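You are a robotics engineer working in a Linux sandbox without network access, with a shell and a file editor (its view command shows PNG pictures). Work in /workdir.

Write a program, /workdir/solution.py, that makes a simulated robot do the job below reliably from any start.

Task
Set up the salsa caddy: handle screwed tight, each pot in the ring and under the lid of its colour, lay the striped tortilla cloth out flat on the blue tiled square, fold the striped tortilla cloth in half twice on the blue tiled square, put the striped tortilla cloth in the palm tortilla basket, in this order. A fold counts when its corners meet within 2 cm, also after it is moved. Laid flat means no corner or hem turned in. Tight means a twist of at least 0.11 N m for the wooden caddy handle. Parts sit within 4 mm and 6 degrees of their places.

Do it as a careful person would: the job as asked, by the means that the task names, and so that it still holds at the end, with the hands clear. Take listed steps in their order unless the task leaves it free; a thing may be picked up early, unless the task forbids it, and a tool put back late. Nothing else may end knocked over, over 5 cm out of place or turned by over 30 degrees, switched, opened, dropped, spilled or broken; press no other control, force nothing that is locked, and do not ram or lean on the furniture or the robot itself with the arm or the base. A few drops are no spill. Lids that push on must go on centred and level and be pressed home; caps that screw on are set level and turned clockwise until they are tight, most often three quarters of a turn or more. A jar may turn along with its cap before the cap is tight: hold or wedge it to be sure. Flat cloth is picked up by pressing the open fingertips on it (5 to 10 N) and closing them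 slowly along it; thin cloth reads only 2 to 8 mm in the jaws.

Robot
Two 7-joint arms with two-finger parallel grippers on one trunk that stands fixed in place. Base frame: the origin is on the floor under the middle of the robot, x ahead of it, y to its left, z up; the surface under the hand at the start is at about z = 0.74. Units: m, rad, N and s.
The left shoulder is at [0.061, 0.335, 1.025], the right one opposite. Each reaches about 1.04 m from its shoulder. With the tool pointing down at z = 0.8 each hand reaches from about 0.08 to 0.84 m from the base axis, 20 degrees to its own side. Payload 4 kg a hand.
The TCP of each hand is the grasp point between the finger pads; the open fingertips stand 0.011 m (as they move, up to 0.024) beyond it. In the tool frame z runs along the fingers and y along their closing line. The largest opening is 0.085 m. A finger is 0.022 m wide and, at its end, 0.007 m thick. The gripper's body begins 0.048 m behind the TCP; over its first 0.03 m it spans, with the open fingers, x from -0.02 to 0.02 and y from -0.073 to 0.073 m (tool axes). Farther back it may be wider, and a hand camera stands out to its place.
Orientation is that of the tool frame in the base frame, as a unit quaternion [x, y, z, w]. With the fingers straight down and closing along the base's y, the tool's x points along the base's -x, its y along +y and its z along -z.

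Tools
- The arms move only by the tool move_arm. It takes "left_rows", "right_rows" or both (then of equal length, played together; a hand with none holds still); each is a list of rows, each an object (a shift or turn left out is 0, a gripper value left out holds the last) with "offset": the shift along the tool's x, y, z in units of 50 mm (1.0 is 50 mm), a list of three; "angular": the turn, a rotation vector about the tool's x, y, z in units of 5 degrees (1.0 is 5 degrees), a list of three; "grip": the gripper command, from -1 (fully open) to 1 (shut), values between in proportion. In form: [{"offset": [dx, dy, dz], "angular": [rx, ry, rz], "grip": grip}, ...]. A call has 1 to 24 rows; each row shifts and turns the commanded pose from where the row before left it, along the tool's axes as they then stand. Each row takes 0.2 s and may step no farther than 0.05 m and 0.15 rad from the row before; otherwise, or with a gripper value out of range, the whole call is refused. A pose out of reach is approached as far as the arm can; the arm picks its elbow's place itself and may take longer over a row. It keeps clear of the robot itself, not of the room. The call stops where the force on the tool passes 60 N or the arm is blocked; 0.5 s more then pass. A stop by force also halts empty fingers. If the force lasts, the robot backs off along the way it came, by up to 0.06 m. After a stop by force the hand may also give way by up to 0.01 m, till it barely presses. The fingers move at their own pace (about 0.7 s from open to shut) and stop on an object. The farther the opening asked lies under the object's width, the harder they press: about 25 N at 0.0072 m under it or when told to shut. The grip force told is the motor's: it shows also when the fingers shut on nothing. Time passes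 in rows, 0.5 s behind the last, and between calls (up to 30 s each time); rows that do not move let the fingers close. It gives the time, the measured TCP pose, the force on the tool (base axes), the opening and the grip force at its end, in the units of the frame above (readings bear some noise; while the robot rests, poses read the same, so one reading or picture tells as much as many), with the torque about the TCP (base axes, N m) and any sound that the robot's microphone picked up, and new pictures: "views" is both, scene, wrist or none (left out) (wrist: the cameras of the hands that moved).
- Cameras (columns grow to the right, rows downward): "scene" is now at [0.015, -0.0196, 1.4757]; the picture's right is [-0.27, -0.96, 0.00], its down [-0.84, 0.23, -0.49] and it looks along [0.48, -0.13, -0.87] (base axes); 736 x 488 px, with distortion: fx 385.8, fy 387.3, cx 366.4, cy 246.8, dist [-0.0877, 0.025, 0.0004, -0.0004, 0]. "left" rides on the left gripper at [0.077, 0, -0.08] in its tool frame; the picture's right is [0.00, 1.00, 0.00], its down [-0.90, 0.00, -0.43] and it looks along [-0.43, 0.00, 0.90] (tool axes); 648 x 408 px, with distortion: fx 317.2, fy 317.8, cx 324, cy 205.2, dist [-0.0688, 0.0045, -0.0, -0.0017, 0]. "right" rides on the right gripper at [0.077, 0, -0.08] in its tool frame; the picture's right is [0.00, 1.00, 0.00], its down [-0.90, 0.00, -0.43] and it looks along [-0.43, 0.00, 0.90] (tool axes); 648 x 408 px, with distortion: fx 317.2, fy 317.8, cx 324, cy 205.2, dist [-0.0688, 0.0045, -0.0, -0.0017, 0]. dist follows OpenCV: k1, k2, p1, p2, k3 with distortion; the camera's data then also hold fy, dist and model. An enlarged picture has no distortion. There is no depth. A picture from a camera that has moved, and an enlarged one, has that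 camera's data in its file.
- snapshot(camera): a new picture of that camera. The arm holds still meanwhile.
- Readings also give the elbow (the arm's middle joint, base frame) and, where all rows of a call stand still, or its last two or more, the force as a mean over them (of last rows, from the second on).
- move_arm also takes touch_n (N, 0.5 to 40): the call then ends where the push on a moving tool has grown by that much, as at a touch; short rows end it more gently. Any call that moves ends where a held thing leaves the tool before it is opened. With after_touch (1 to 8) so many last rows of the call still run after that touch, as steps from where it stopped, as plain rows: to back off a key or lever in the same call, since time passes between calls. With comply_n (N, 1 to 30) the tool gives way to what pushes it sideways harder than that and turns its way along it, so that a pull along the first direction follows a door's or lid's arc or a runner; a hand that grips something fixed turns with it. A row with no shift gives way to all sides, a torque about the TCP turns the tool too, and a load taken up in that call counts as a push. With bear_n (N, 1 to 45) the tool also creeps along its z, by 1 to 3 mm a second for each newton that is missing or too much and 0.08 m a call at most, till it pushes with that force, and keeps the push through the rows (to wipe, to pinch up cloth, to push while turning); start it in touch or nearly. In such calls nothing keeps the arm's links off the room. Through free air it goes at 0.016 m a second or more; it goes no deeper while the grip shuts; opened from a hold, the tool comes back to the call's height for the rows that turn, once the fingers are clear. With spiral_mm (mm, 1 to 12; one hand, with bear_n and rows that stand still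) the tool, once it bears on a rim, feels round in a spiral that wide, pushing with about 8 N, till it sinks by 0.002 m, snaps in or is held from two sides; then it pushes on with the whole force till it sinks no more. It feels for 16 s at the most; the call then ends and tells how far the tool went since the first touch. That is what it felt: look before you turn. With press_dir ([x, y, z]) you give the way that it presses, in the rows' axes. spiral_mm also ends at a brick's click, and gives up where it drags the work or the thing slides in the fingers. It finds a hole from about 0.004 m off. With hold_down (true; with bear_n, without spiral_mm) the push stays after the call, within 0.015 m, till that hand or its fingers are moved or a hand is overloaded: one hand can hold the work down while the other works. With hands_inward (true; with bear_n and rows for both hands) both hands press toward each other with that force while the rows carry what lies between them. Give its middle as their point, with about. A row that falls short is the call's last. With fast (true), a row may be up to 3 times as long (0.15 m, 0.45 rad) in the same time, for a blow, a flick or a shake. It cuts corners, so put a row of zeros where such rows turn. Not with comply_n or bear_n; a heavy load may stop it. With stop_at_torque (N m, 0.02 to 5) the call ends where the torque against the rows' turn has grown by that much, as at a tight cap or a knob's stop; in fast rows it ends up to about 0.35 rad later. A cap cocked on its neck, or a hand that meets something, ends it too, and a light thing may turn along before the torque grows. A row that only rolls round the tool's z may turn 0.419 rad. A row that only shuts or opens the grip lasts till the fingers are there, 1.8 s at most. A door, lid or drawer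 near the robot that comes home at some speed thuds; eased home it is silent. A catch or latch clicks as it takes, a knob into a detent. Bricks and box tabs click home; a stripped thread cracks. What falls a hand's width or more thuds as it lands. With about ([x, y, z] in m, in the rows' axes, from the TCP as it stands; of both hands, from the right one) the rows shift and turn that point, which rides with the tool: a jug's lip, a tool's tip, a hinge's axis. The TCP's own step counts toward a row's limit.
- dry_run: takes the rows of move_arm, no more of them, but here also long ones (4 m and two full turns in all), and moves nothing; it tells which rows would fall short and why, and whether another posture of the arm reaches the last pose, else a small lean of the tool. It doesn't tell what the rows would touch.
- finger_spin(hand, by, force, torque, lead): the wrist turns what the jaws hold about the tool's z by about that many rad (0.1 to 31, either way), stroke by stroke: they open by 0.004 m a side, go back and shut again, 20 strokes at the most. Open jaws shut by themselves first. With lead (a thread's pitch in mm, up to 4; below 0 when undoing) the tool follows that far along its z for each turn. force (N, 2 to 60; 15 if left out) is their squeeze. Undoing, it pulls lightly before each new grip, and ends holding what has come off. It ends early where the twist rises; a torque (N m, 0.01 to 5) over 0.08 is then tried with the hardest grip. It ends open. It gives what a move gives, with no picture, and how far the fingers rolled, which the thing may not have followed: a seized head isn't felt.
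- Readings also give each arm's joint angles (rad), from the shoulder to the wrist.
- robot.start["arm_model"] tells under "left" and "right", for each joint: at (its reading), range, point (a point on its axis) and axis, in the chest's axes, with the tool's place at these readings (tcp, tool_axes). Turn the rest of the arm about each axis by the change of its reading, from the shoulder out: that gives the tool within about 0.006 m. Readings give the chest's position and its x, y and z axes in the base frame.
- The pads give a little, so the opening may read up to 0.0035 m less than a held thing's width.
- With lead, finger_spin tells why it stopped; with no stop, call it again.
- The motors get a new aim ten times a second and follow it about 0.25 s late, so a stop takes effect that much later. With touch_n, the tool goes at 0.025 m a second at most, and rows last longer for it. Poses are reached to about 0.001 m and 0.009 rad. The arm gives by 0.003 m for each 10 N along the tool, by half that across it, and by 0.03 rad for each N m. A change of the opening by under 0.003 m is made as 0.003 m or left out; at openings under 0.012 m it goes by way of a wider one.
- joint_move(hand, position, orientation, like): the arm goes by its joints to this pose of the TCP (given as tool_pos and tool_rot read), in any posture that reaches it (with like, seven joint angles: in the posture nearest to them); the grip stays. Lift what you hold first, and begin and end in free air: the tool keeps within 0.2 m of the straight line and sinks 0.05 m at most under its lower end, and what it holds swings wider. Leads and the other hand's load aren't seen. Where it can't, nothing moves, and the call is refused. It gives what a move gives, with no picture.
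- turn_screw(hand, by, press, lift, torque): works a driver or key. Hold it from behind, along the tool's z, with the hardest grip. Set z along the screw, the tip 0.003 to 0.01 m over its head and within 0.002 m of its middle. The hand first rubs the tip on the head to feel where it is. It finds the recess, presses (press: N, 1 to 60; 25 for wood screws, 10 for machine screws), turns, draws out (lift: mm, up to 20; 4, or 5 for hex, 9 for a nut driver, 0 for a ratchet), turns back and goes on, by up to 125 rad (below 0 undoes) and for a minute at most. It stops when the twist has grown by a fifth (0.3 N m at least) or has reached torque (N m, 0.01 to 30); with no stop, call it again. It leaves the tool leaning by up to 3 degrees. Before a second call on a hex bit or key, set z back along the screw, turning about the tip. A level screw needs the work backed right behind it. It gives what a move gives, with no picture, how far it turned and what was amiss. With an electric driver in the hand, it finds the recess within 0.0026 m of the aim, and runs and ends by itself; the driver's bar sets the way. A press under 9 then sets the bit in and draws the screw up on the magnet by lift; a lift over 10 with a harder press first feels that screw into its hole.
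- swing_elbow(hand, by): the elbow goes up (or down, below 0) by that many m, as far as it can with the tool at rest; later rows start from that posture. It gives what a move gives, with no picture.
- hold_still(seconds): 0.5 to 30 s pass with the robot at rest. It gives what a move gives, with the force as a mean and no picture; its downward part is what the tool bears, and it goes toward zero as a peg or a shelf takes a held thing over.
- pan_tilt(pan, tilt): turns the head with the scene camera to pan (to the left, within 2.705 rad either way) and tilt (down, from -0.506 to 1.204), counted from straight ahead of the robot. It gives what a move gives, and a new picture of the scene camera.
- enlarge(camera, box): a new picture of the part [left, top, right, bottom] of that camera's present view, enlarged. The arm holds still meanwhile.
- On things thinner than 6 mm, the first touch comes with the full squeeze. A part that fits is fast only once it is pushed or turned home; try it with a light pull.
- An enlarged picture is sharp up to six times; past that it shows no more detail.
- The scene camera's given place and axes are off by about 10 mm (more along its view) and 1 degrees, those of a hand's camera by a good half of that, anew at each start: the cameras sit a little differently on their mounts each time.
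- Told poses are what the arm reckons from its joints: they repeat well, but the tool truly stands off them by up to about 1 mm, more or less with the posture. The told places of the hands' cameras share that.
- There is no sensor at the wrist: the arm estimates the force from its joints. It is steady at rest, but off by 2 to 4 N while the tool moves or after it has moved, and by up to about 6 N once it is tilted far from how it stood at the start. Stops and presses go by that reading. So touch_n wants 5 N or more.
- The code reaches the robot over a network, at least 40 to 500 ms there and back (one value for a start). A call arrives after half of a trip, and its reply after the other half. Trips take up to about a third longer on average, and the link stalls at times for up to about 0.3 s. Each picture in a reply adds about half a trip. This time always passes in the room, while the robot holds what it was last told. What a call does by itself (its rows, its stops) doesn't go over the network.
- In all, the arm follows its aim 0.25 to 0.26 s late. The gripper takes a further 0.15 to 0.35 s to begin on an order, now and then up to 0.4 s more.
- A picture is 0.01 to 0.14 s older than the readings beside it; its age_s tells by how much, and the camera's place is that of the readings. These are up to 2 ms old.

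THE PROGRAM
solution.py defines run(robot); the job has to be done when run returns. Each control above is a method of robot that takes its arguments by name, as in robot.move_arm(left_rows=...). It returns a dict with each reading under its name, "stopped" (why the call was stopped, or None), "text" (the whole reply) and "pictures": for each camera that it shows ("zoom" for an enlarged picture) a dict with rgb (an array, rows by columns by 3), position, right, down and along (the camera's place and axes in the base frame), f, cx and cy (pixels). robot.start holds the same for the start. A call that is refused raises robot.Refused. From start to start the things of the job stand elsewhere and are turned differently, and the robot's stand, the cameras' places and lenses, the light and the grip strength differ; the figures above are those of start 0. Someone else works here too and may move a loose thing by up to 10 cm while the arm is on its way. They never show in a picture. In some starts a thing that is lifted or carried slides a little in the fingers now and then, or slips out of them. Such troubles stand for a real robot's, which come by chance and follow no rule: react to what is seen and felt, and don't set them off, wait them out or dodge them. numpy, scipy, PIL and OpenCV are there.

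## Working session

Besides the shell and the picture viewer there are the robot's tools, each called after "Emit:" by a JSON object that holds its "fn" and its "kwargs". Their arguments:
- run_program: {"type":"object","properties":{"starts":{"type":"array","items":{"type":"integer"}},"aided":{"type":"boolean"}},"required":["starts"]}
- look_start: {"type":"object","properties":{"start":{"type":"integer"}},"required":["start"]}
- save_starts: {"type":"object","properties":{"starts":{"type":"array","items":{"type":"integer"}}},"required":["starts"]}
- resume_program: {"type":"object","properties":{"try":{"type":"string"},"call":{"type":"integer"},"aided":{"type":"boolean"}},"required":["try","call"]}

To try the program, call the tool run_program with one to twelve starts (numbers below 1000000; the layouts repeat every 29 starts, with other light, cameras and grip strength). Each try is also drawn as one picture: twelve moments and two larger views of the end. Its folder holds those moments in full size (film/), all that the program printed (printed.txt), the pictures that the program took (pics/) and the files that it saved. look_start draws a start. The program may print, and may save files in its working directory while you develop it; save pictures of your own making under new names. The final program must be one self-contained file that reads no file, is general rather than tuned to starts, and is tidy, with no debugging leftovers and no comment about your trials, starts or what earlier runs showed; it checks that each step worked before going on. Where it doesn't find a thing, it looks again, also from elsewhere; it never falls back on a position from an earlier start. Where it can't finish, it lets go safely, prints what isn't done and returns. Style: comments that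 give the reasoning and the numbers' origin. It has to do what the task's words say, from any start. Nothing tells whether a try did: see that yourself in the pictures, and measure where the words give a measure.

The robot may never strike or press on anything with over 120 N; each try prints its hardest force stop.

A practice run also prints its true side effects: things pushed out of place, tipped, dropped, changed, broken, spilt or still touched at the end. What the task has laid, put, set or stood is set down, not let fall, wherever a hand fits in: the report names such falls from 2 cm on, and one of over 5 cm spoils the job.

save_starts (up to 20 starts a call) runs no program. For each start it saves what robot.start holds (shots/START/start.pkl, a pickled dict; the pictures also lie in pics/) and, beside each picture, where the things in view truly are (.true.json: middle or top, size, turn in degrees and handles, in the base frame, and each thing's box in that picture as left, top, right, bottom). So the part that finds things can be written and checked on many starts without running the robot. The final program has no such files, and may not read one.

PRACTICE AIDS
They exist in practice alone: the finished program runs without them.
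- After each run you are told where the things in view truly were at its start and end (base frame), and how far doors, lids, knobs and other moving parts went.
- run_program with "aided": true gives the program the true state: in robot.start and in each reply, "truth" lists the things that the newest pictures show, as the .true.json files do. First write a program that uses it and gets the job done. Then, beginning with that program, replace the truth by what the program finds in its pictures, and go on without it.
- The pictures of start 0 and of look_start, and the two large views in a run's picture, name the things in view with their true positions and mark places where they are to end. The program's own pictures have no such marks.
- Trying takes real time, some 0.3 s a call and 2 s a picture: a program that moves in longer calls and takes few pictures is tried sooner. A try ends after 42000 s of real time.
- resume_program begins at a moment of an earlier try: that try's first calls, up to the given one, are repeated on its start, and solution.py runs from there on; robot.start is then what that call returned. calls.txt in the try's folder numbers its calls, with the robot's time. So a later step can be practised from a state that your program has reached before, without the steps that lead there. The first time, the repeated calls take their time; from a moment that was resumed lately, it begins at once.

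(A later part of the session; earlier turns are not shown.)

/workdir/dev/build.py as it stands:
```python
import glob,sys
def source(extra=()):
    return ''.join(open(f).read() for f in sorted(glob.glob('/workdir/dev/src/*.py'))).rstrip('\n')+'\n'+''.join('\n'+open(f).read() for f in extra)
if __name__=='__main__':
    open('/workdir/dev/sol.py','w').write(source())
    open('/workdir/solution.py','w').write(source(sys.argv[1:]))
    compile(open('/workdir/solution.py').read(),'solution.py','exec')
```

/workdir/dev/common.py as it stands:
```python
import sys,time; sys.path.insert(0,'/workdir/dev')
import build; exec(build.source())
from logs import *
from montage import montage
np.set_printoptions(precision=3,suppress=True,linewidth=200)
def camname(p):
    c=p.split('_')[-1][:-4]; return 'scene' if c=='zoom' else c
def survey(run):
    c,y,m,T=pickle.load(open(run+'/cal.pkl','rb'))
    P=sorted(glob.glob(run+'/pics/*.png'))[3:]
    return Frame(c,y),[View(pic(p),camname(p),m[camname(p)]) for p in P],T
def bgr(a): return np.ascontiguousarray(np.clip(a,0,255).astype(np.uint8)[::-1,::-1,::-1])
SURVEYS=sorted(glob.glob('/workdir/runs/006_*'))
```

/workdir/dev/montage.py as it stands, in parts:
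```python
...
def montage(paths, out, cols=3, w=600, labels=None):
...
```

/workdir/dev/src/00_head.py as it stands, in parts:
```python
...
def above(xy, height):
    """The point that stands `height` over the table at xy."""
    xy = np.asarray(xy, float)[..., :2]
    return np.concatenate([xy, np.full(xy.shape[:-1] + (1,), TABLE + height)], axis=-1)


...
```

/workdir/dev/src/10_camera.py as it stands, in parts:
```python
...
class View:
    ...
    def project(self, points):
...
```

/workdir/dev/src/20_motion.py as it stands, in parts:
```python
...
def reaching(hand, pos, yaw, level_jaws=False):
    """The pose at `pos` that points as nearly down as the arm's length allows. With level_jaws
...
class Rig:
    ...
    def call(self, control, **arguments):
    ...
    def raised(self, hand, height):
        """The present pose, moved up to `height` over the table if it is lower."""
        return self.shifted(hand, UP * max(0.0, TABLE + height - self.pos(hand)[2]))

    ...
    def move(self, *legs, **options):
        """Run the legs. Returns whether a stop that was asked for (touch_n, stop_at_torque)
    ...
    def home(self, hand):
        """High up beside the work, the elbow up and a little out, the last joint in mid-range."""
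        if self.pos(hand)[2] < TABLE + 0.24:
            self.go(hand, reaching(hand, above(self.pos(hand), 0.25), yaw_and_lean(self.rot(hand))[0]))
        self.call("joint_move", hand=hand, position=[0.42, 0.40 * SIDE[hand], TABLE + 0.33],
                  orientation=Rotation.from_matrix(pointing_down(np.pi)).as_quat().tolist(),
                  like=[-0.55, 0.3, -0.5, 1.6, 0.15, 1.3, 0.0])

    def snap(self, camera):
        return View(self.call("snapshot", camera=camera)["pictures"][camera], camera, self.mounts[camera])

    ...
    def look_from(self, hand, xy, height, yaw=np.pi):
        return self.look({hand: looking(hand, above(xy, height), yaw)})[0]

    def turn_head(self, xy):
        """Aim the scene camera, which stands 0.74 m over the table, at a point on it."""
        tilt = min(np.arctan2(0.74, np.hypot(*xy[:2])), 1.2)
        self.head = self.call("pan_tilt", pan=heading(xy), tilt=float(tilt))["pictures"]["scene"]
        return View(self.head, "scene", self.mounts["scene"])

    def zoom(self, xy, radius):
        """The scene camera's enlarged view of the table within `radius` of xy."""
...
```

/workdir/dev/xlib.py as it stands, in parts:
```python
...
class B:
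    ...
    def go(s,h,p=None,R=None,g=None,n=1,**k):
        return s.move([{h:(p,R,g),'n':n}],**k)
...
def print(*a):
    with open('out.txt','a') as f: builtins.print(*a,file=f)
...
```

```bash
cd /workdir && cat dev/src/10_camera.py dev/src/20_motion.py
```

```text
# ---------------------------------------------------------------- cameras

# What the open fingers hide of a hand camera's picture (left half, pixels; the right half
# mirrors it), with room for the camera sitting 6 mm off its place.
FINGER_OUTLINE = np.array([[0, 328], [70, 322], [155, 238], [222, 238], [236, 320], [208, 408], [0, 408]])


class View:
    """A picture and the camera that took it. `mount` corrects the told pose of the camera:
    a shift and a rotation vector, both in the camera's own axes."""

    def __init__(self, picture, camera, mount=np.zeros(6)):
        self.picture, self.camera, self.rgb = picture, camera, picture["rgb"]
        u, _, vt = np.linalg.svd(np.array([picture["right"], picture["down"], picture["along"]]).T)
        self.pos = np.asarray(picture["position"]) + u @ vt @ mount[:3]
        self.rot = u @ vt @ turned(mount[3:])
        self.focal = np.array([picture["f"], picture.get("fy", picture["f"])])
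        self.middle = np.array([picture["cx"], picture["cy"]]) - 0.5    # from pixel edges to centres
        self.lens = np.asarray(picture.get("dist", np.zeros(5)), float)

    def project(self, points):
        local = (np.asarray(points) - self.pos) @ self.rot
        depth = np.maximum(local[..., 2], 1e-3)
        x, y = local[..., 0] / depth, local[..., 1] / depth
        k1, k2, p1, p2, k3 = self.lens
        r2 = np.minimum(x * x + y * y, 3.0)     # the polynomial is void outside the picture
        radial = 1 + r2 * (k1 + r2 * (k2 + r2 * k3))
        bent = (x * radial + 2 * p1 * x * y + p2 * (r2 + 2 * x * x),
                y * radial + 2 * p2 * x * y + p1 * (r2 + 2 * y * y))
        return np.stack(bent, axis=-1) * self.focal + self.middle

    def at_pixels(self, pixels, image=None):
        """Bilinear samples of the picture (or of a layer made from it); 0 outside it."""
        image = self.rgb.astype(np.float32) if image is None else image
        grid = np.clip(pixels, -9, 9999).astype(np.float32).reshape(len(pixels), -1, 2)
        return cv2.remap(image, grid, None, cv2.INTER_LINEAR).reshape(pixels.shape[:-1] + image.shape[2:])

    def shows(self, pixels):
        """Which pixels lie in the picture and clear of the hand's own fingers."""
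        free = np.zeros(self.rgb.shape[:2], np.float32)
        free[2:-2, 2:-2] = 1
        if self.camera != "scene":
            mirrored = FINGER_OUTLINE * [-1, 1] + [free.shape[1], 0]
            cv2.fillPoly(free, [FINGER_OUTLINE, mirrored], 0)
        return self.at_pixels(pixels, free) > 0.99

    def draw(self, chart, height=0.0):
        """The chart as this picture shows it at a height over the table, and where it shows it."""
        pixels = self.project(above(chart.xy, height))
        return self.at_pixels(pixels), self.shows(pixels)


# ---------------------------------------------------------------- the tiled square

SQUARE = 0.35               # side of the tiled square: three by three tiles with a star each
TILE = SQUARE / 3
STARS = np.array(list(itertools.product((-TILE, 0, TILE), repeat=2)))


def find_square(view):
    """Rough frame of the tiled square: the one large blue patch on the table."""
    chart = Chart(Frame((0, 0)), (0.1, 1.1), (-0.7, 0.7), 0.004)
    rgb, seen = view.draw(chart)
    red, green, blue = np.moveaxis(rgb, -1, 0)
    mask = seen & (blue > 1.25 * red + 3) & (green > 1.03 * red)
    labels, count = ndimage.label(opened(closed(mask, 3), 4))
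    for label in range(1, count + 1):
        frame, sides = bounding_box(chart.xy[labels == label])
        if np.all(np.abs(sides - SQUARE) < 0.04):
            return frame
    return None


def star_pixels(view, square):
    """Which of the nine stars the picture shows, and at which pixels."""
    cell, half, search = 0.001, 37, 55
    angles = np.arange(8) * np.pi / 4
    points = np.where(np.arange(8) % 2, 13.4, 35.0)[:, None] * toward(angles).T     # mm, as printed
    fine = np.zeros((8 * (2 * half + 1),) * 2, np.float32)
    cv2.fillPoly(fine, [np.round((points + half + 0.5) * 8 * 16 - 8).astype(np.int32)], 1, shift=4)
    pattern = cv2.resize(fine, None, fx=1 / 8, fy=1 / 8, interpolation=cv2.INTER_AREA)
    found, pixels = [], []
    for number, star in enumerate(STARS):
        span = (-(half + search) * cell, (half + search + 0.5) * cell)
        chart = Chart(Frame(square.world(star), square.yaw), span, span, cell)
        rgb, seen = view.draw(chart)
        light = np.log(rgb[..., 1] + 8)
        light -= cv2.GaussianBlur(light, (0, 0), 5)        # takes out the arms' shadows
        match = cv2.matchTemplate(light, pattern - cv2.GaussianBlur(pattern, (0, 0), 5), cv2.TM_CCOEFF_NORMED)
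        row, col = np.unravel_index(np.argmax(match[1:-1, 1:-1]), match[2:, 2:].shape)
        near = match[row:row + 3, col:col + 3]
        tips = np.round(points + (row, col) + half + 1).astype(int)
        if near[1, 1] < 0.75 or not seen[tips[:, 0], tips[:, 1]].all():
            continue
        shift = [(a - c) / (2 * (a - 2 * b + c)) for a, b, c in (near[:, 1], near[1])]
        found.append(number)
        pixels.append(view.project(above(chart.point(np.add((row, col), shift) + half + 1), 0)))
    return np.array(found, int), np.reshape(pixels, (-1, 2))


def calibrate(views, square):
    """Fit the square's frame and each camera's mount to the stars in the views.
    A hand's mount comes out because it looks from sides that lie half a turn apart."""
    cameras = ("scene",) + HANDS
    # How far the task says the mounts are off: 10 mm and 1 degree, the hands' a good half of it.
    spread = np.concatenate([np.repeat([0.01, 0.018], 3) * scale for scale in (1, 0.6, 0.6)])

    def unpack(x):
        return Frame(x[:2], x[2]), dict(zip(cameras, x[3:].reshape(3, 6)))

    def misfit(x, sightings):
        frame, mounts = unpack(x)
        errors = [(View(v.picture, v.camera, mounts[v.camera]).project(above(frame.world(STARS[found]), 0))
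                   - pixels).ravel() for v, (found, pixels) in zip(views, sightings)]
        return np.concatenate(errors + [x[3:] / spread])

    x = np.concatenate([square.centre, [square.yaw], np.zeros(18)])
    for _ in range(2):
        square, mounts = unpack(x)
        sightings = [star_pixels(View(v.picture, v.camera, mounts[v.camera]), square) for v in views]
        x = least_squares(misfit, x, args=(sightings,), loss="soft_l1", f_scale=2.0, x_scale=0.01).x
    counts = [len(found) for found, _ in sightings]
    return unpack(x) + (counts, misfit(x, sightings)[:-18])


# ---------------------------------------------------------------- arms

OPEN = 0.085                # largest opening of a gripper
ROW_TIME = 0.2
CAMERA_AT = np.array([0.077, 0.0, -0.08])       # a hand's camera, in its tool frame
SHOULDER = {hand: np.array([0.06, 0.33 * SIDE[hand], 1.025]) for hand in HANDS}
WRIST_BACK = 0.31           # from the TCP back to the wrist's bend (arm_model)
WRIST_REACH = 0.71          # upper arm and forearm make 0.735; the rest keeps the elbow bent


def pointing_down(yaw, lean=(0, 0, 0)):
    """Tool orientation with the fingers down and closing across the direction `yaw`. The camera
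    stands on the side opposite to `yaw` and looks that way. `lean` is a further rotation vector."""
    return turned(lean) @ turned(yaw * UP) @ np.diag([-1.0, 1.0, -1.0])


def yaw_and_lean(rot):
    lean = swing(-UP, rot[:, 2])
    return heading(-(turned(-lean) @ rot)[:, 0]), lean


def wrist_turn(hand, pos, yaw):
    """About how far from the middle of its range (+-3.05) the last joint stands at this yaw."""
    return wrap(yaw - np.pi - heading(np.asarray(pos)[:2] - SHOULDER[hand][:2]))


def wrist_reach(hand, pos, rot):
    return np.linalg.norm(pos - WRIST_BACK * rot[:, 2] - SHOULDER[hand])


def reaching(hand, pos, yaw, level_jaws=False):
    """The pose at `pos` that points as nearly down as the arm's length allows. With level_jaws
    the tool leans only about its closing line, so that both fingertips stay at one height."""
    rot = pointing_down(yaw)
    axis = unit(np.cross(pos - SHOULDER[hand], UP))
    if level_jaws:
        axis = rot[:, 1] * np.sign(rot[:, 1] @ axis)
    for angle in np.arange(0, 0.9, 0.01):
        if wrist_reach(hand, pos, turned(angle * axis) @ rot) < WRIST_REACH:
            break
    return np.array(pos, float), turned(angle * axis) @ rot


def looking(hand, eye, yaw=np.pi, tip=0.25):
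    """The pose that puts the hand's camera at `eye`. Tipped by 0.25 rad, the part of its picture
    that the fingers leave free is centred on what lies straight below."""
    rot = pointing_down(yaw) @ turned([0, tip, 0])
    axis = unit(np.cross(eye - SHOULDER[hand], UP))
    for angle in np.arange(0, 0.9, 0.02):
        leaned = turned(angle * axis) @ rot
        if wrist_reach(hand, eye - leaned @ CAMERA_AT, leaned) < WRIST_REACH:
            break
    return eye - leaned @ CAMERA_AT, leaned


class Leg:
    """One straight stretch of a move. poses: {hand: (position, orientation) or None to stay};
    opening: of those hands' jaws, set at once, or (from, to) to go there evenly."""

    def __init__(self, poses, speed=0.22, opening=None, rows=1):
        self.poses, self.speed, self.opening, self.rows = poses, speed, opening, rows


class Rig:
    """The robot's controls, in terms of poses in the base frame."""

    def __init__(self, robot):
        self.robot, self.state = robot, robot.start
        self.mounts = {camera: np.zeros(6) for camera in ("scene",) + HANDS}
        self.head = robot.start["pictures"].get("scene")

    def call(self, control, **arguments):
        try:
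            reply = getattr(self.robot, control)(**arguments)
        except self.robot.Refused as refusal:
            raise Trouble(f"{control} was refused: {refusal}") from None
        if "left_tool_pos" in reply:
            self.state = reply
        return reply

    def pos(self, hand):
        return np.array(self.state[f"{hand}_tool_pos"])

    def rot(self, hand):
        return Rotation.from_quat(self.state[f"{hand}_tool_rot"]).as_matrix()

    def opening(self, hand):
        return self.state[f"{hand}_opening"]

    def force(self, hand):
        return np.array(self.state.get(f"{hand}_mean force", self.state[f"{hand}_ft_force"]))

    def shifted(self, hand, shift):
        return self.pos(hand) + shift, self.rot(hand)

    def raised(self, hand, height):
        """The present pose, moved up to `height` over the table if it is lower."""
        return self.shifted(hand, UP * max(0.0, TABLE + height - self.pos(hand)[2]))

    def rows(self, legs):
        """The rows of move_arm for these legs. Position, yaw and lean change evenly, and the yaw
        goes the way round that stays within the last joint's range."""
        hands = [hand for hand in HANDS if any(hand in leg.poses for leg in legs)]
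        rows, now = {hand: [] for hand in hands}, {}
        for hand in hands:
            pos, (yaw, lean) = self.pos(hand), yaw_and_lean(self.rot(hand))
            by_joint = np.pi + heading(pos - SHOULDER[hand]) - SIDE[hand] * self.state[f"{hand}_joint angles"][6]
            now[hand] = np.concatenate([pos, [by_joint + wrap(yaw - by_joint)], lean])
        for leg in legs:
            goal, count = dict(now), leg.rows
            for hand, pose in leg.poses.items():
                if pose is None:
                    continue
                yaw, lean = yaw_and_lean(pose[1])
                middle = np.pi + heading(pose[0] - SHOULDER[hand])
                yaw = now[hand][3] + wrap(yaw - now[hand][3])
                if abs(yaw - middle) > np.pi and abs(yaw - now[hand][3]) > 0.3:
                    yaw = middle + wrap(yaw - middle)
                goal[hand] = np.concatenate([pose[0], [yaw], lean])
                change = goal[hand] - now[hand]
                count = max(count, np.linalg.norm(change[:3]) / (leg.speed * ROW_TIME),
                            np.linalg.norm(change[3:]) / 0.13)      # a row may turn 0.15 rad
            count = int(np.ceil(count))
            for hand in hands:
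                steps = np.linspace(now[hand], goal[hand], count + 1)
                for number, (a, b) in enumerate(zip(steps, steps[1:]), 1):
                    rot = pointing_down(a[3], a[4:])
                    row = {"offset": (rot.T @ (b[:3] - a[:3]) / 0.05).tolist(),
                           "angular": (rotvec_of(rot.T @ pointing_down(b[3], b[4:])) / np.radians(5)).tolist()}
                    if leg.opening is not None and hand in leg.poses:
                        first, last = np.broadcast_to(leg.opening, 2)
                        width = first + (last - first) * number / count
                        row["grip"] = float(np.clip(1 - 2 * width / OPEN, -1, 1))
                    rows[hand].append(row)
            now = goal
        return rows

    def move(self, *legs, **options):
        """Run the legs. Returns whether a stop that was asked for (touch_n, stop_at_torque)
        ended them; any other stop, or a pose out of reach, raises Trouble."""
        rows = self.rows(legs)
        for first in range(0, len(next(iter(rows.values()))), 24):
            reply = self.call("move_arm", **{f"{hand}_rows": part[first:first + 24] for hand, part in rows.items()},
                              **options)
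            if reply["stopped"] and "as was asked" in reply["stopped"]:
                return True
            if reply["stopped"]:
                raise Trouble(reply["stopped"])
            if "out of reach" in reply["text"]:
                raise Trouble("a pose was out of reach")
        return False

    def go(self, hand, pose=None, speed=0.22, opening=None, rows=1, **options):
        return self.move(Leg({hand: pose}, speed, opening, rows), **options)

    def can_move(self, *legs):
        """Whether the arms can follow these legs (at most 24 rows are asked about, spread evenly)."""
        merged = {}
        for hand, rows in self.rows(legs).items():
            merged[f"{hand}_rows"] = []
            for group in np.array_split(np.arange(len(rows)), min(24, len(rows))):
                shift, rot = np.zeros(3), np.eye(3)
                for number in group:
                    shift = shift + rot @ rows[number]["offset"]
                    rot = rot @ turned(np.radians(5) * np.array(rows[number]["angular"]))
                merged[f"{hand}_rows"].append({"offset": shift.tolist(),
                                               "angular": (rotvec_of(rot) / np.radians(5)).tolist()})
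        return "would fall short" not in self.call("dry_run", **merged)["text"]

    def home(self, hand):
        """High up beside the work, the elbow up and a little out, the last joint in mid-range."""
        if self.pos(hand)[2] < TABLE + 0.24:
            self.go(hand, reaching(hand, above(self.pos(hand), 0.25), yaw_and_lean(self.rot(hand))[0]))
        self.call("joint_move", hand=hand, position=[0.42, 0.40 * SIDE[hand], TABLE + 0.33],
                  orientation=Rotation.from_matrix(pointing_down(np.pi)).as_quat().tolist(),
                  like=[-0.55, 0.3, -0.5, 1.6, 0.15, 1.3, 0.0])

    def snap(self, camera):
        return View(self.call("snapshot", camera=camera)["pictures"][camera], camera, self.mounts[camera])

    def look(self, poses):
        """Take the open hands to these poses; returns their cameras' views."""
        self.move(Leg(poses, opening=OPEN))
        return [self.snap(hand) for hand in poses]

    def look_from(self, hand, xy, height, yaw=np.pi):
        return self.look({hand: looking(hand, above(xy, height), yaw)})[0]

    def turn_head(self, xy):
        """Aim the scene camera, which stands 0.74 m over the table, at a point on it."""
        tilt = min(np.arctan2(0.74, np.hypot(*xy[:2])), 1.2)
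        self.head = self.call("pan_tilt", pan=heading(xy), tilt=float(tilt))["pictures"]["scene"]
        return View(self.head, "scene", self.mounts["scene"])

    def zoom(self, xy, radius):
        """The scene camera's enlarged view of the table within `radius` of xy."""
        ring = above(xy[:2] + radius * toward(np.arange(8) * np.pi / 4).T, 0.02)
        pixels = View(self.head, "scene", self.mounts["scene"]).project(ring)
        size = np.array(self.head["rgb"].shape[1::-1])
        low, high = np.clip(pixels.min(axis=0), 0, size - 60), np.clip(pixels.max(axis=0), 60, size)
        box = [int(value) for value in (*low, *high)]
        return View(self.call("enlarge", camera="scene", box=box)["pictures"]["zoom"], "scene", self.mounts["scene"])
```

```bash
cd /workdir && cat dev/xlib.py dev/x2.py dev/x3.py dev/logs.py dev/montage.py dev/t_col.py dev/t_cal2.py; ls runs/005_start8 runs/005_start8/pics; cat shots/0/pics/*scene*.true.json | head -150
```

```text
import numpy as np, time, json, pickle, cv2
from scipy.spatial.transform import Rotation as Rot
np.set_printoptions(precision=4,suppress=True,linewidth=200)
def down(yaw=0.0,pitch=0.0):
    return Rot.from_euler('z',yaw).as_matrix()@Rot.from_euler('y',-pitch).as_matrix()@np.diag([-1.,1,-1])
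def g_of(w): return float(np.clip(1-2*w/0.085,-1,1))
class B:
    def __init__(s,robot):
        s.r=robot; s.last=robot.start; s.n=0; s.T={}; s.note(robot.start,'start')
    def note(s,r,name):
        for x in r.get('truth') or []: s.T[x['name']]=x
        with open('log.pkl','ab') as f:
            pickle.dump((s.n,name,{k:v for k,v in r.items() if k!='pictures'}),f)
    def call(s,name,**k):
        t=time.time(); s.n+=1
        r=getattr(s.r,name)(**k)
        if 'left_tool_pos' in r: s.last=r
        s.note(r,name); s.dt=time.time()-t
        return r
    def pose(s,h):
        return np.array(s.last[h+'_tool_pos']),Rot.from_quat(s.last[h+'_tool_rot']).as_matrix()
    def extra(s):
        return [l for l in s.last['text'].split('\n') if not l.startswith(('left_','right_','chest','head','clock','truth'))]
    def show(s,h,tag=''):
        r=s.last
        print(f"#{s.n} t={r['clock']} real={s.dt:.1f} {tag} {h} p={r[h+'_tool_pos']} F={r[h+'_ft_force']} M={r[h+'_moment']} o={r[h+'_opening']} g={r[h+'_finger_force']} q={r[h+'_joint angles']} stop={r['stopped']}",s.extra())
    def move(s,way,step=0.04,turn=0.14,tag='',**k):
        # way: list of dict hand->(p,R,grip) ; optional 'n','step'
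        hands=[h for h in ('left','right') if any(h in w for w in way)]
        cur={h:s.pose(h) for h in hands}; rows={h:[] for h in hands}
        for w in way:
            n=w.get('n',1); seg={}
            for h in hands:
                p,R=cur[h]; t=list(w.get(h,()))+[None]*3
                p1=p if t[0] is None else np.array(t[0],float); R1=R if t[1] is None else t[1]
                rv=Rot.from_matrix(R.T@R1).as_rotvec(); seg[h]=(p1,R1,rv,t[2])
                n=int(max(n,np.ceil(np.linalg.norm(p1-p)/w.get('step',step)-1e-9),np.ceil(np.linalg.norm(rv)/turn)))
            for h in hands:
                p,R=cur[h]; p1,R1,rv,g=seg[h]
                for i in range(n):
                    row=dict(offset=[float(v) for v in R.T@(p1-p)/n/0.05],angular=[float(v) for v in np.degrees(rv/n)/5])
                    if g is not None: row['grip']=g if np.isscalar(g) else float(g[0]+(g[1]-g[0])*(i+1)/n)
                    rows[h].append(row); R=R@Rot.from_rotvec(rv/n).as_matrix()
                cur[h]=(p1,R1)
        N=len(rows[hands[0]]); views=k.pop('views',None)
        for i in range(0,N,24):
            kk=dict(k)
            if i+24>=N and views: kk['views']=views
            r=s.call('move_arm',**{h+'_rows':rows[h][i:i+24] for h in hands},**kk)
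            if r['stopped']: break
        for h in hands: s.show(h,tag)
        return r
    def go(s,h,p=None,R=None,g=None,n=1,**k):
        return s.move([{h:(p,R,g),'n':n}],**k)
    def cloth(s):
        c=s.T['striped tortilla cloth']; print('   cloth',{k:v for k,v in c.items() if k not in('name','box')}); return np.array(c.get('own_corners',c['corners']))
    def joint(s,h,p,R,like=None):
        k=dict(like=list(map(float,like))) if like is not None else {}
        r=s.call('joint_move',hand=h,position=list(map(float,p)),orientation=list(map(float,Rot.from_matrix(R).as_quat())),**k); s.show(h,'joint'); return r
def project(cam,P):
    P=np.atleast_2d(P)-np.array(cam['position']); z=P@np.array(cam['along']); x=P@np.array(cam['right'])/z; y=P@np.array(cam['down'])/z
    if 'dist' in cam:
        k1,k2,p1,p2,k3=cam['dist']; r2=x*x+y*y; d=1+k1*r2+k2*r2*r2
        x,y=x*d+2*p1*x*y+p2*(r2+2*x*x),y*d+p1*(r2+2*y*y)+2*p2*x*y
    return np.c_[cam['f']*x+cam['cx'],cam.get('fy',cam['f'])*y+cam['cy']]
SH={'left':np.array([0.06,0.33,1.025]),'right':np.array([0.06,-0.33,1.025])}
def lean(h,p,R,reach=0.70):
    p=np.array(p,float); d=p-SH[h]; ax=np.cross([d[0],d[1],0],[0,0,1.]); ax/=np.linalg.norm(ax)
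    for a in np.arange(0,1.3,0.02):
        Rl=Rot.from_rotvec(ax*a).as_matrix()@R
        if np.linalg.norm(d-0.31*Rl[:,2])<reach: break
    return Rl
def L(h,p,yaw,g=None): return (np.array(p,float),lean(h,p,down(yaw)),g)
LIKE={'left':[-0.3,0.4,-0.6,1.5,0.25,1.35,0.0],'right':[-0.3,0.4,-0.6,1.5,0.25,1.35,0.0]}
def home(b):
    for h,s in (('left',1),('right',-1)):
        b.joint(h,[0.42,s*0.36,1.03],down(np.pi),LIKE[h])
def zoom(b,P,w=0.3):
    cam=b.cam; u,v=project(cam,P)[0]; h=w*cam['f']/np.linalg.norm(np.array(P)-cam['position'])*0.8
    b.call('enlarge',camera='scene',box=[int(max(u-1.5*h,0)),int(max(v-h,0)),int(min(u+1.5*h,736)),int(min(v+h,488))]); return b.cloth()
import builtins
def print(*a):
    with open('out.txt','a') as f: builtins.print(*a,file=f)
CAMP=np.array([0.077,0,-0.08])
def V(h,cam,yaw,pitch=0.0):
    R=down(yaw,-pitch); p=np.array(cam,float)-R@CAMP
    R=lean(h,p,R); return (np.array(cam,float)-R@CAMP,R,-1)
def run(robot):
    b=B(robot); C=b.cloth(); sq=np.array(b.T['blue tiled square']['top'])
    b.cam=robot.start['pictures']['scene']; home(b)
    var=int(b.cam['f']*10)%4; print('var',var)
    c=np.array(b.T['striped tortilla cloth']['centre']); c[0]-=0.04; h='left'
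    b.move([{h:L(h,[c[0],c[1],0.86],np.pi,g_of(0.04))},{h:L(h,[c[0],c[1],0.772],np.pi),'step':.02}])
    b.move([{h:L(h,[c[0],c[1],0.773],np.pi,1),'n':4}])
    b.move([{h:L(h,[c[0],c[1],0.9],np.pi)},{h:L(h,[sq[0]+.1,sq[1]+.05,1.12],np.pi)}],views='scene'); C=b.cloth()
    i=np.argmin(C[:,2]); ln=1.12-C[i,2]; print('low',i,ln)
    b.move([{h:L(h,[sq[0]+.15,sq[1]+.05,.74+ln],np.pi)},{h:L(h,[sq[0]+.1-ln*.3,sq[1]+.05,.74+ln*.7],np.pi)},{h:L(h,[sq[0]+.1-ln*.9,sq[1]+.05,.78],np.pi)},{h:(None,None,g_of(.05)),'n':3}])
    b.move([{h:L(h,[sq[0]-.1,sq[1]+.05,.9],np.pi)},{h:L(h,[.42,.45,1.0],np.pi)}]); C=zoom(b,sq)
    cen=np.array(b.T['striped tortilla cloth']['centre']); d=cen-C[i]; d[2]=0; d/=np.linalg.norm(d)
    yaw=np.arctan2(d[1],d[0])+(np.pi/2 if var%2 else 0); yaw=(yaw-np.pi/2)%np.pi+np.pi/2
    p=C[i]+d*(0.025 if var<2 else 0.015); w=0.04
    b.move([{h:L(h,[p[0],p[1],0.86],yaw,g_of(w))},{h:L(h,[p[0],p[1],0.775],yaw),'step':.03}])
    b.move([{h:L(h,[p[0],p[1],0.755],yaw)}],touch_n=5,views='wrist')
    z=b.pose(h)[0][2]
    b.move([{h:L(h,[p[0],p[1],z+0.002],yaw,(g_of(w),1)),'n':6},{'n':2}],views='wrist'); b.cloth()
    b.move([{h:L(h,[p[0],p[1],0.8],yaw),'n':3},{h:L(h,[sq[0]-.1,sq[1]+.05,1.2],np.pi)}],views='both'); b.cloth()
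    zoom(b,[sq[0]-.1,sq[1]+.05,1.0],.25)
    b.move([{h:L(h,[sq[0]-.19,sq[1],1.15],np.pi)},{h:L(h,[sq[0]-.05,sq[1],1.0],np.pi)},{h:L(h,[sq[0]+.19,sq[1],.775],np.pi)}]); b.move([{h:(None,None,g_of(.05)),'n':2}])
    b.move([{h:L(h,[sq[0]+.15,sq[1]+.05,.9],np.pi)},{h:L(h,[.42,.45,1.0],np.pi)}]); C=zoom(b,sq)
def run(robot):
    b=B(robot); sq=np.array(b.T['blue tiled square']['top']); pi=np.pi
    b.cam=robot.start['pictures']['scene']; home(b)
    r=b.call('pan_tilt',pan=float(np.arctan2(sq[1]-0.03,sq[0])),tilt=float(np.arctan2(0.74,np.hypot(*sq[:2])+0.03))); b.cam=r['pictures']['scene']
    zoom(b,sq); zoom(b,sq+[0,-.3,0],.36); zoom(b,sq+[0.05,.33,0],.36)
    def view(h,d,yaw,pitch): b.move([{h:V(h,sq+d,yaw,pitch)}],views='wrist')
    for h,s in (('left',1),('right',-1)):
        view(h,[0,-s*.03,.3],pi-s*pi/2,0.15)
        view(h,[0.07,0,.3],pi,0.1)
        view(h,[0,s*.1,.3],pi+s*pi/2,0)
        if h=='left':
            view(h,[-.05,.32,.3],pi,0.2); view(h,[.15,.36,.3],pi,0.4); view(h,[.2,.28,.3],pi,0.3)
            b.move([{h:L(h,[.42,.45,1.03],pi)}])
    h='right'
    for d in ([-.07,-.14,.3],[-.07,-.26,.3],[-.07,-.38,.3],[-.07,-.5,.3],[.08,-.42,.3],[.08,-.24,.3]): view(h,d,pi,0.25)
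    c=np.array(b.T['stone caddy base']['centre'])-sq; c[2]=0
    view(h,c+[0,.04,.22],pi,0.25); view(h,c+[0,-.04,.22],pi,0.25)
    b.move([{'left':V('left',sq+[.03,.13,.47],pi,.22),'right':V('right',sq+[.03,-.13,.47],pi,.22)}],views='both')
import pickle,json,glob,cv2,numpy as np,os
def load(run):
    out=[]
    with open(run+'/log.pkl','rb') as f:
        while True:
            try: out.append(pickle.load(f))
            except EOFError: break
    return out
def pic(path):
    c=json.load(open(path[:-4]+'.json')); c={k:(np.array(v) if isinstance(v,list) else v) for k,v in c.items()}
    c['rgb']=cv2.imread(path)[:,:,::-1].copy(); return c
import sys, cv2, numpy as np
def montage(paths, out, cols=3, w=600, labels=None):
    ims=[]
    for i,p in enumerate(paths):
        im=cv2.imread(p) if isinstance(p,str) else p
        if im.ndim==2: im=cv2.cvtColor(im,cv2.COLOR_GRAY2BGR)
        s=w/im.shape[1]
        im=cv2.resize(im,None,fx=s,fy=s,interpolation=cv2.INTER_AREA if s<1 else cv2.INTER_CUBIC)
        lab=labels[i] if labels else (p[-34:] if isinstance(p,str) else str(i))
        cv2.putText(im,lab,(5,16),cv2.FONT_HERSHEY_SIMPLEX,0.5,(0,0,0),3)
        cv2.putText(im,lab,(5,16),cv2.FONT_HERSHEY_SIMPLEX,0.5,(0,255,255),1)
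        ims.append(im)
    h=max(i.shape[0] for i in ims)
    rows=(len(ims)+cols-1)//cols
    M=np.zeros((rows*h,cols*w,3),np.uint8)
    for i,im in enumerate(ims):
        r,c=divmod(i,cols)
        M[r*h:r*h+im.shape[0],c*w:c*w+im.shape[1]]=im[:,:w]
    cv2.imwrite(out,M)
if __name__=='__main__':
    montage(sys.argv[4:],sys.argv[1],int(sys.argv[2]),int(sys.argv[3]))
from common import *
print(looking('left',np.array([.5,.3,1.1]))[1])
ims=[]
for run in SURVEYS[::2]:
    sq,V,T=survey(run)
    ch=Chart(sq,(-.1,.4),(.1,.55),0.002)
    for i in (3,8,21):
        rgb,seen=V[i].draw(ch)
        L=np.log(cv2.GaussianBlur(rgb,(0,0),0.7)+4)
        w=np.clip((L[...,0]-L[...,2])*255,0,255).astype(np.uint8)
        ims+= [bgr(rgb),cv2.applyColorMap(w[::-1,::-1].copy(),cv2.COLORMAP_JET)]
montage(ims,'/workdir/view/m1.png',6,260)
import sys,time; sys.path.insert(0,'/workdir/dev')
import build; exec(build.source())
from logs import *
np.set_printoptions(precision=2,suppress=True,linewidth=200)
M=np.zeros((408,648),np.float32)
for run in sorted(glob.glob('/workdir/runs/006_*')):
    P=sorted(glob.glob(run+'/pics/*.png'))[3:]
    c,y,m,T=pickle.load(open(run+'/cal.pkl','rb')); sq=Frame(T['blue tiled square']['top'])
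    for h in HANDS:
        V=[View(pic(p),h,m[h]) for p in P if h in p.split('/')[-1]]
        M=np.maximum(M,(np.max([v.rgb.max(axis=2) for v in V],axis=0)<100))
        S=[star_pixels(v,sq) for v in V]
        VS=[(v,s) for v,s in zip(V,S) if len(s[0])>=3]
        def mis(x,lens,perview):
            E=[]
            for v,(f,px) in VS:
                w=View(v.picture,h,x[:6])
                if lens: w.focal=w.focal*(1+x[6]); w.lens=w.lens+[x[7],0,0,0,0]; w.middle=w.middle+x[8:10]*100
                e=w.project(above(sq.world(STARS[f]),0))-px
                if perview: e=e-e.mean(0)*.9
                E.append(e.ravel())
            return np.concatenate(E)
        r=[least_squares(mis,np.r_[m[h],0,0,0,0],args=a,x_scale=.01) for a in((0,0),(0,1),(1,0),(1,1))]
        print(run[-7:],h,[len(s[0]) for s in S],np.array([x.fun.std() for x in r]),r[3].x[6:]*100,(r[0].x[:6]-m[h])*1e3)
im=np.dstack([M*255]*3).astype(np.uint8); cv2.polylines(im,[FINGER_OUTLINE,FINGER_OUTLINE*[-1,1]+[648,0]],True,(0,0,255)); cv2.imwrite('/workdir/view/a.png',im)
runs/005_start8:
calls.txt
film
film.png
log.pkl
pics
printed.txt
solution.py

runs/005_start8/pics:
000_left.json
000_left.png
000_right.json
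000_right.png
000_scene.json
000_scene.png
008_scene.json
008_scene.png
012_zoom.json
012_zoom.png
014_left.json
014_left.png
016_left.json
016_left.png
017_left.json
017_left.png
017_scene.json
017_scene.png
018_zoom.json
018_zoom.png
024_zoom.json
024_zoom.png
{"time_s": 0.0, "things": [{"name": "stone caddy base", "centre": [0.563, -0.408, 0.756], "size": [0.196, 0.196, 0.032], "yaw": 4.0, "tilt": 0, "foot_top_z": [0.74, 0.772], "box": [418, 142, 499, 209]}, {"name": "red salsa pot", "centre": [0.414, -0.244, 0.761], "size": [0.057, 0.056, 0.042], "yaw": 5.0, "tilt": 0, "foot_top_z": [0.74, 0.782], "box": [403, 221, 431, 251]}, {"name": "red pot lid", "centre": [0.285, -0.439, 0.763], "size": [0.059, 0.059, 0.03], "yaw": -90.0, "tilt": 0, "foot_top_z": [0.748, 0.778], "box": [508, 255, 537, 281]}, {"name": "green salsa pot", "centre": [0.365, -0.439, 0.769], "size": [0.057, 0.056, 0.042], "yaw": -90.0, "tilt": 0, "foot_top_z": [0.748, 0.79], "box": [495, 217, 524, 247]}, {"name": "green pot lid", "centre": [0.275, -0.551, 0.763], "size": [0.059, 0.059, 0.03], "yaw": -85.0, "tilt": 0, "foot_top_z": [0.748, 0.778], "box": [557, 248, 581, 272]}, {"name": "white cream pot", "centre": [0.365, -0.517, 0.769], "size": [0.057, 0.056, 0.042], "yaw": -90.0, "tilt": 0, "foot_top_z": [0.748, 0.79], "box": [526, 210, 556, 239]}, {"name": "white pot lid", "centre": [0.285, -0.361, 0.763], "size": [0.059, 0.059, 0.03], "yaw": -90.0, "tilt": 0, "foot_top_z": [0.748, 0.778], "box": [475, 264, 504, 290]}, {"name": "wooden caddy handle", "centre": [0.355, -0.595, 0.81], "size": [0.028, 0.028, 0.124], "yaw": -90.0, "tilt": 0, "foot_top_z": [0.748, 0.872]}, {"name": "striped tortilla cloth", "centre": [0.601, 0.256, 0.756], "corners": [[0.507, 0.279, 0.756], [0.484, 0.198, 0.741], [0.693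, 0.231, 0.742], [0.724, 0.293, 0.741]], "top_z": 0.793, "own_corners": [[0.724, 0.293, 0.741], [0.649, 0.309, 0.747], [0.539, 0.191, 0.741], [0.668, 0.25, 0.782]], "lies_open": 0.25, "box": [157, 189, 215, 263]}, {"name": "blue tiled square", "top": [0.415, -0.12, 0.74], "size": [0.35, 0.35], "yaw": 90.0}, {"name": "tortilla basket", "top": [0.35, 0.185, 0.745], "size": [0.2, 0.2], "yaw": -90.0}, {"name": "palm tortilla basket", "centre": [0.35, 0.185, 0.76], "size": [0.21, 0.21, 0.04], "yaw": -90.0, "tilt": 0, "foot_top_z": [0.74, 0.78], "box": [161, 255, 281, 384]}, {"name": "purple prep board", "centre": [0.325, -0.475, 0.744], "size": [0.3, 0.16, 0.008], "yaw": -90.0, "tilt": 0, "foot_top_z": [0.74, 0.748], "box": [451, 209, 584, 301]}, {"name": "caddy leaflet", "centre": [0.804, -0.155, 0.873], "size": [0.42, 0.193, 0.265], "yaw": -94.0, "tilt": 0, "foot_top_z": [0.74, 1.005], "box": [225, 14, 420, 169]}]}
```

View /workdir/start0/pics/000_scene.png

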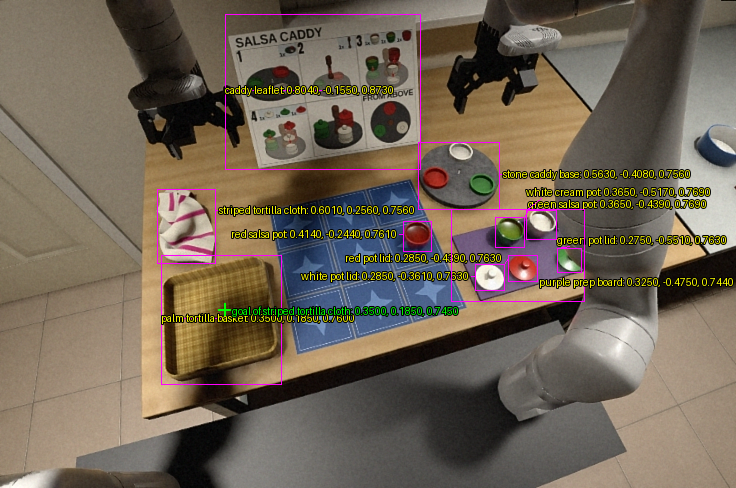

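```bash
cd /workdir/dev && cat > t_v.py <<'E'
from common import *
ims=[];lab=[]
for run in [SURVEYS[i] for i in (0,5,7)]:
    sq,V,T=survey(run)
    for i in (14,16,19):
        ims.append(V[i].rgb[:,:,::-1].copy()); lab.append(run[-7:]+' '+str(i))
montage(ims,'/workdir/view/m1.png',3,648,lab)
E
python3 t_v.py
```

```text
(no output)
```

View /workdir/view/m1.png

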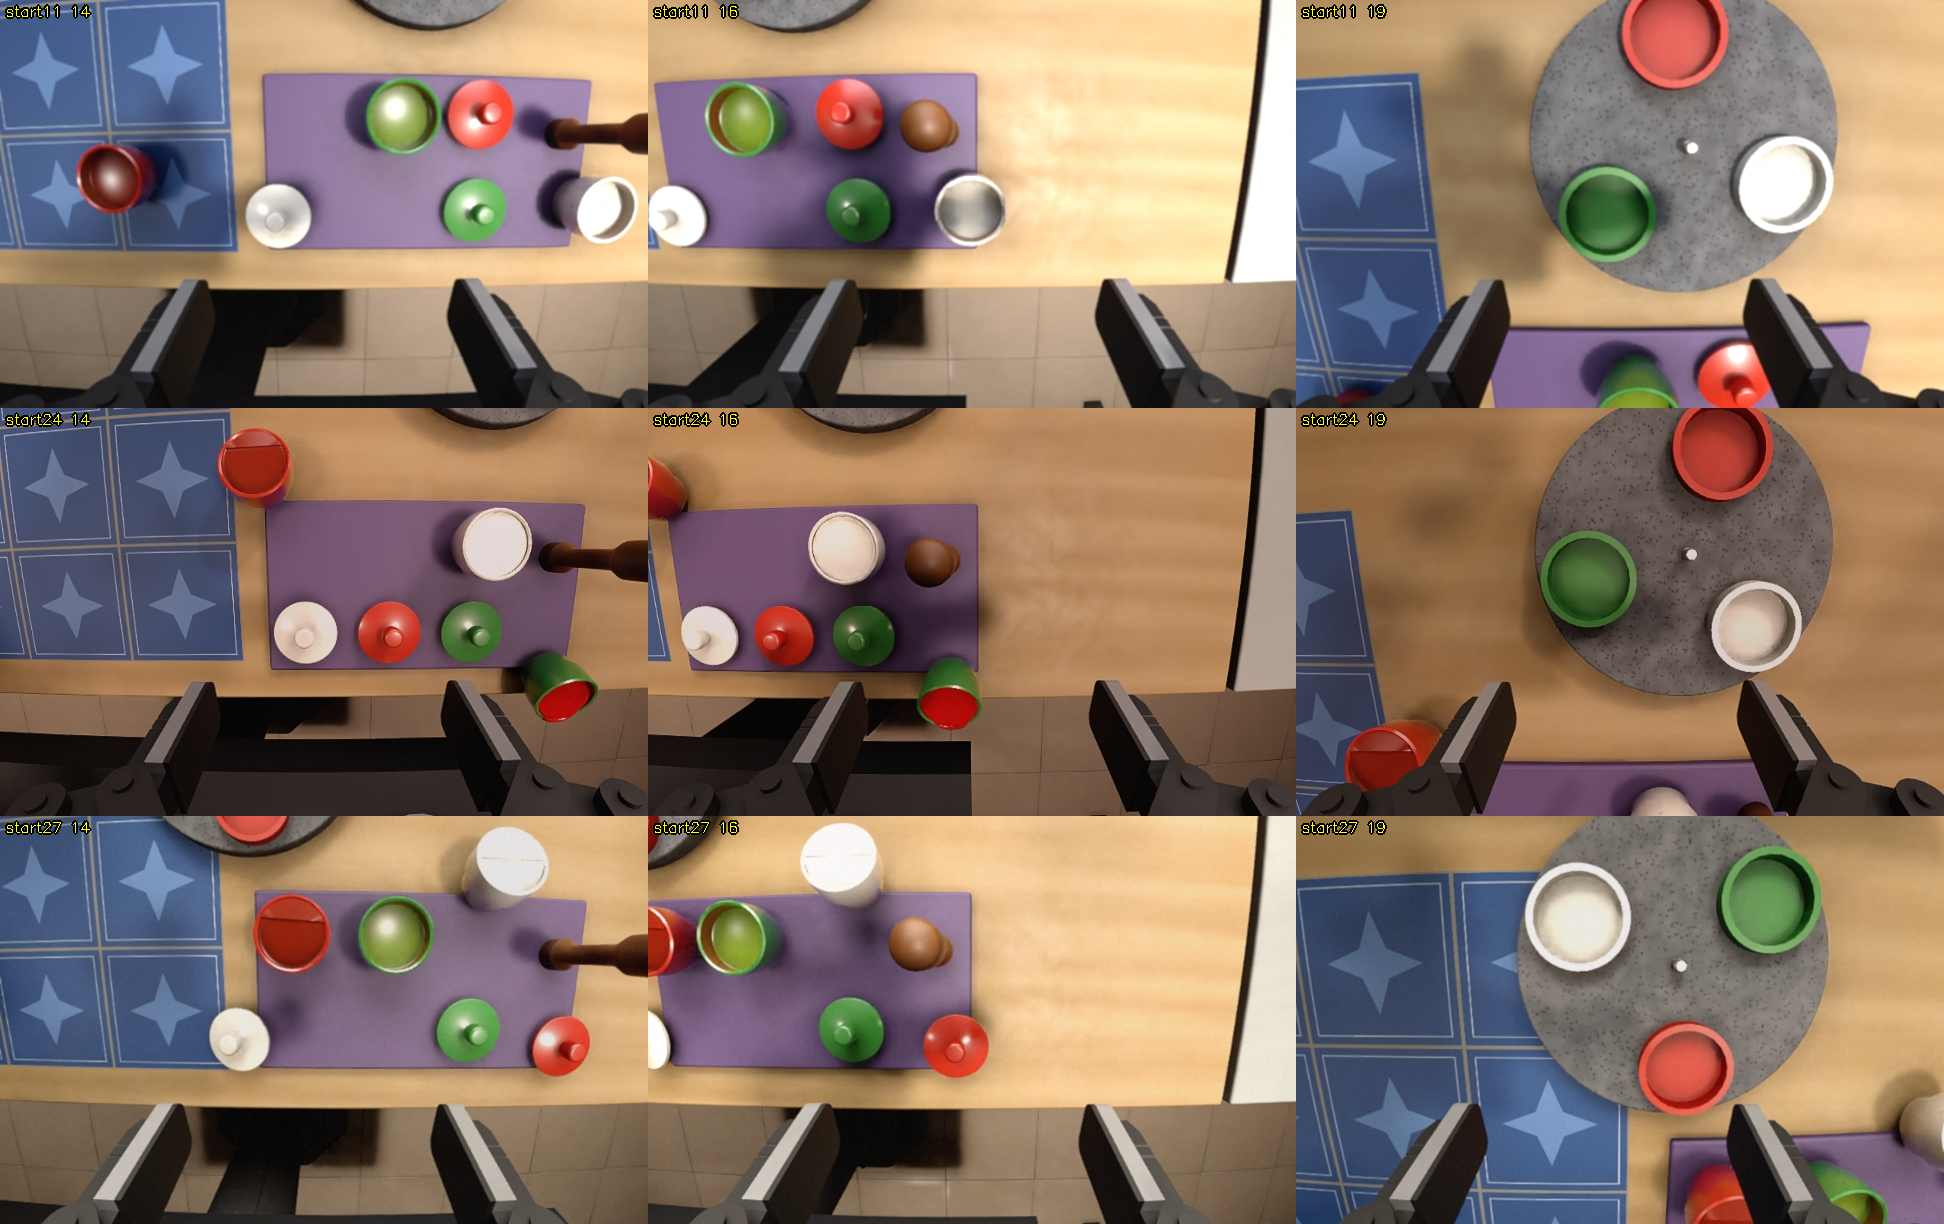

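```bash
cd /workdir/dev && cat > dbg.py <<'E'
# ---- debug wrapper (development only)
import time as _time, pickle as _pickle, builtins as _b, traceback as _tb
np.set_printoptions(precision=4,suppress=True,linewidth=200)
TRUTH={}
def log(*a):
    with open('out.txt','a') as f: _b.print(*a,file=f)
_call=Rig.call
_n=[0]; _t0=_time.time()
def _note(r,name,args):
    for x in r.get('truth') or []: TRUTH[x['name']]=x
    with open('log.pkl','ab') as f:
        _pickle.dump((_n[0],name,{k:v for k,v in r.items() if k!='pictures'}),f)
def _dcall(self,control,**k):
    t=_time.time()
    try: r=_call(self,control,**k)
    except Trouble as e:
        log('   REFUSED',control,e); raise
    _n[0]+=1
    _note(r,control,k)
    if 'left_tool_pos' in r and control not in('snapshot','enlarge'):
        hs=[h for h in HANDS if h+'_rows' in k or k.get('hand')==h]
        extra=[l for l in r['text'].split('\n') if not l.startswith(('left_','right_','chest','head','clock','truth'))]
        opts={a:b for a,b in k.items() if not a.endswith('_rows') and a not in('position','orientation','like')}
        log(f"  #{_n[0]} {control} t={r['clock']} real={_time.time()-_t0:.0f}",opts or '',*[f"{h[0]}[{len(k.get(h+'_rows',()))}] p={r[h+'_tool_pos']} F={r[h+'_ft_force']} Mz={r[h+'_moment'][2]} o={r[h+'_opening']} g={r[h+'_finger_force']} q7={r[h+'_joint angles'][6]} e={r[h+'_elbow']}" for h in hs],r['stopped'] or '',extra or '')
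    else: log(f"  #{_n[0]} {control}",k.get('camera',''))
    return r
Rig.call=_dcall
_init=Rig.__init__
def _dinit(self,robot):
    _init(self,robot); _note(robot.start,'start',{})
Rig.__init__=_dinit
def keep(name,obj): _pickle.dump(obj,open(name+'.pkl','wb'))
E
cat > y1.py <<'E'
def run(robot):
    rig=Rig(robot); T=TRUTH; h='right'
    log(hasattr(robot,'Refused'))
    for hand in HANDS: rig.home(hand); log(rig.state[hand+'_joint angles'])
    sq=np.array(T['blue tiled square']['top']); rig.turn_head(sq[:2]+[0,-.2])
    rig.look_from(h,sq[:2]+[-.06,-.5],.33)
    def ez(p,r):
        v=rig.snap(h); c=v.project(np.array([p]))[0]; w=r*v.focal[0]/np.linalg.norm(p-v.pos)
        rig.call('enlarge',camera=h,box=[int(max(0,c[0]-1.6*w)),int(max(0,c[1]-w)),int(min(648,c[0]+1.6*w)),int(min(408,c[1]+w))])
    B=np.array(T['stone caddy base']['centre'])
    for name,r in(('red salsa pot',.045),('green pot lid',.04),('wooden caddy handle',.075),('stone caddy base',.09)):
        p=np.array(T[name]['centre'])
        rig.go(h,reaching(h,above(p[:2]+[0,.2],.16),-np.pi/2)); ez(p,r)
    p=np.array(T['wooden caddy handle']['centre']); top=T['wooden caddy handle']['foot_top_z'][1]-TABLE
    yaw=np.pi
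    rig.move(Leg({h:rig.raised(h,.22)}),Leg({h:reaching(h,above(p,.22),yaw)},opening=.055),Leg({h:reaching(h,above(p,top-.016),yaw)},.1))
    rig.go(h,opening=0); rig.snap(h)
    rig.move(Leg({h:reaching(h,above(p,.2),yaw)},.1),Leg({h:reaching(h,above(B,.2),yaw)}),Leg({h:reaching(h,above(B,.032+.108+.008),yaw)},.1)); rig.snap(h); rig.zoom(B,.12)
    log(T['wooden caddy handle'])
    rig.go(h,reaching(h,above(B,.108),yaw),.02,touch_n=5); rig.snap(h); log(T['wooden caddy handle'])
    rig.call('move_arm',right_rows=[{}]*4,bear_n=8,spiral_mm=4); rig.snap(h); log(T['wooden caddy handle'],T['stone caddy base'])
    if int(robot.start['pictures']['scene']['f']*10)%2:
        for i in range(3):
            r=rig.call('finger_spin',hand=h,by=12,force=20,torque=0.2,lead=1.0); rig.snap(h); log(T['wooden caddy handle'],T['stone caddy base'])
    else:
        for i in range(5):
            q=rig.state[h+'_joint angles'][6]
            n=int(abs(-2.7-q)/.2) if i else 10
            r=rig.call('move_arm',right_rows=[{'angular':[0,0,2.3]}]*min(24,20 if i else 10),bear_n=6,stop_at_torque=0.2); rig.snap(h); log(T['wooden caddy handle'],T['stone caddy base'])
            rig.call('move_arm',right_rows=[{'grip':-.2}])
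            if r['stopped']: break
            rig.call('move_arm',right_rows=[{'angular':[0,0,-4.6]}]*10); rig.call('move_arm',right_rows=[{'grip':1}])
    rig.go(h,opening=.06); rig.go(h,rig.raised(h,.25)); rig.zoom(B,.12)
E
python3 build.py dbg.py y1.py
```

```text
(no output)
```

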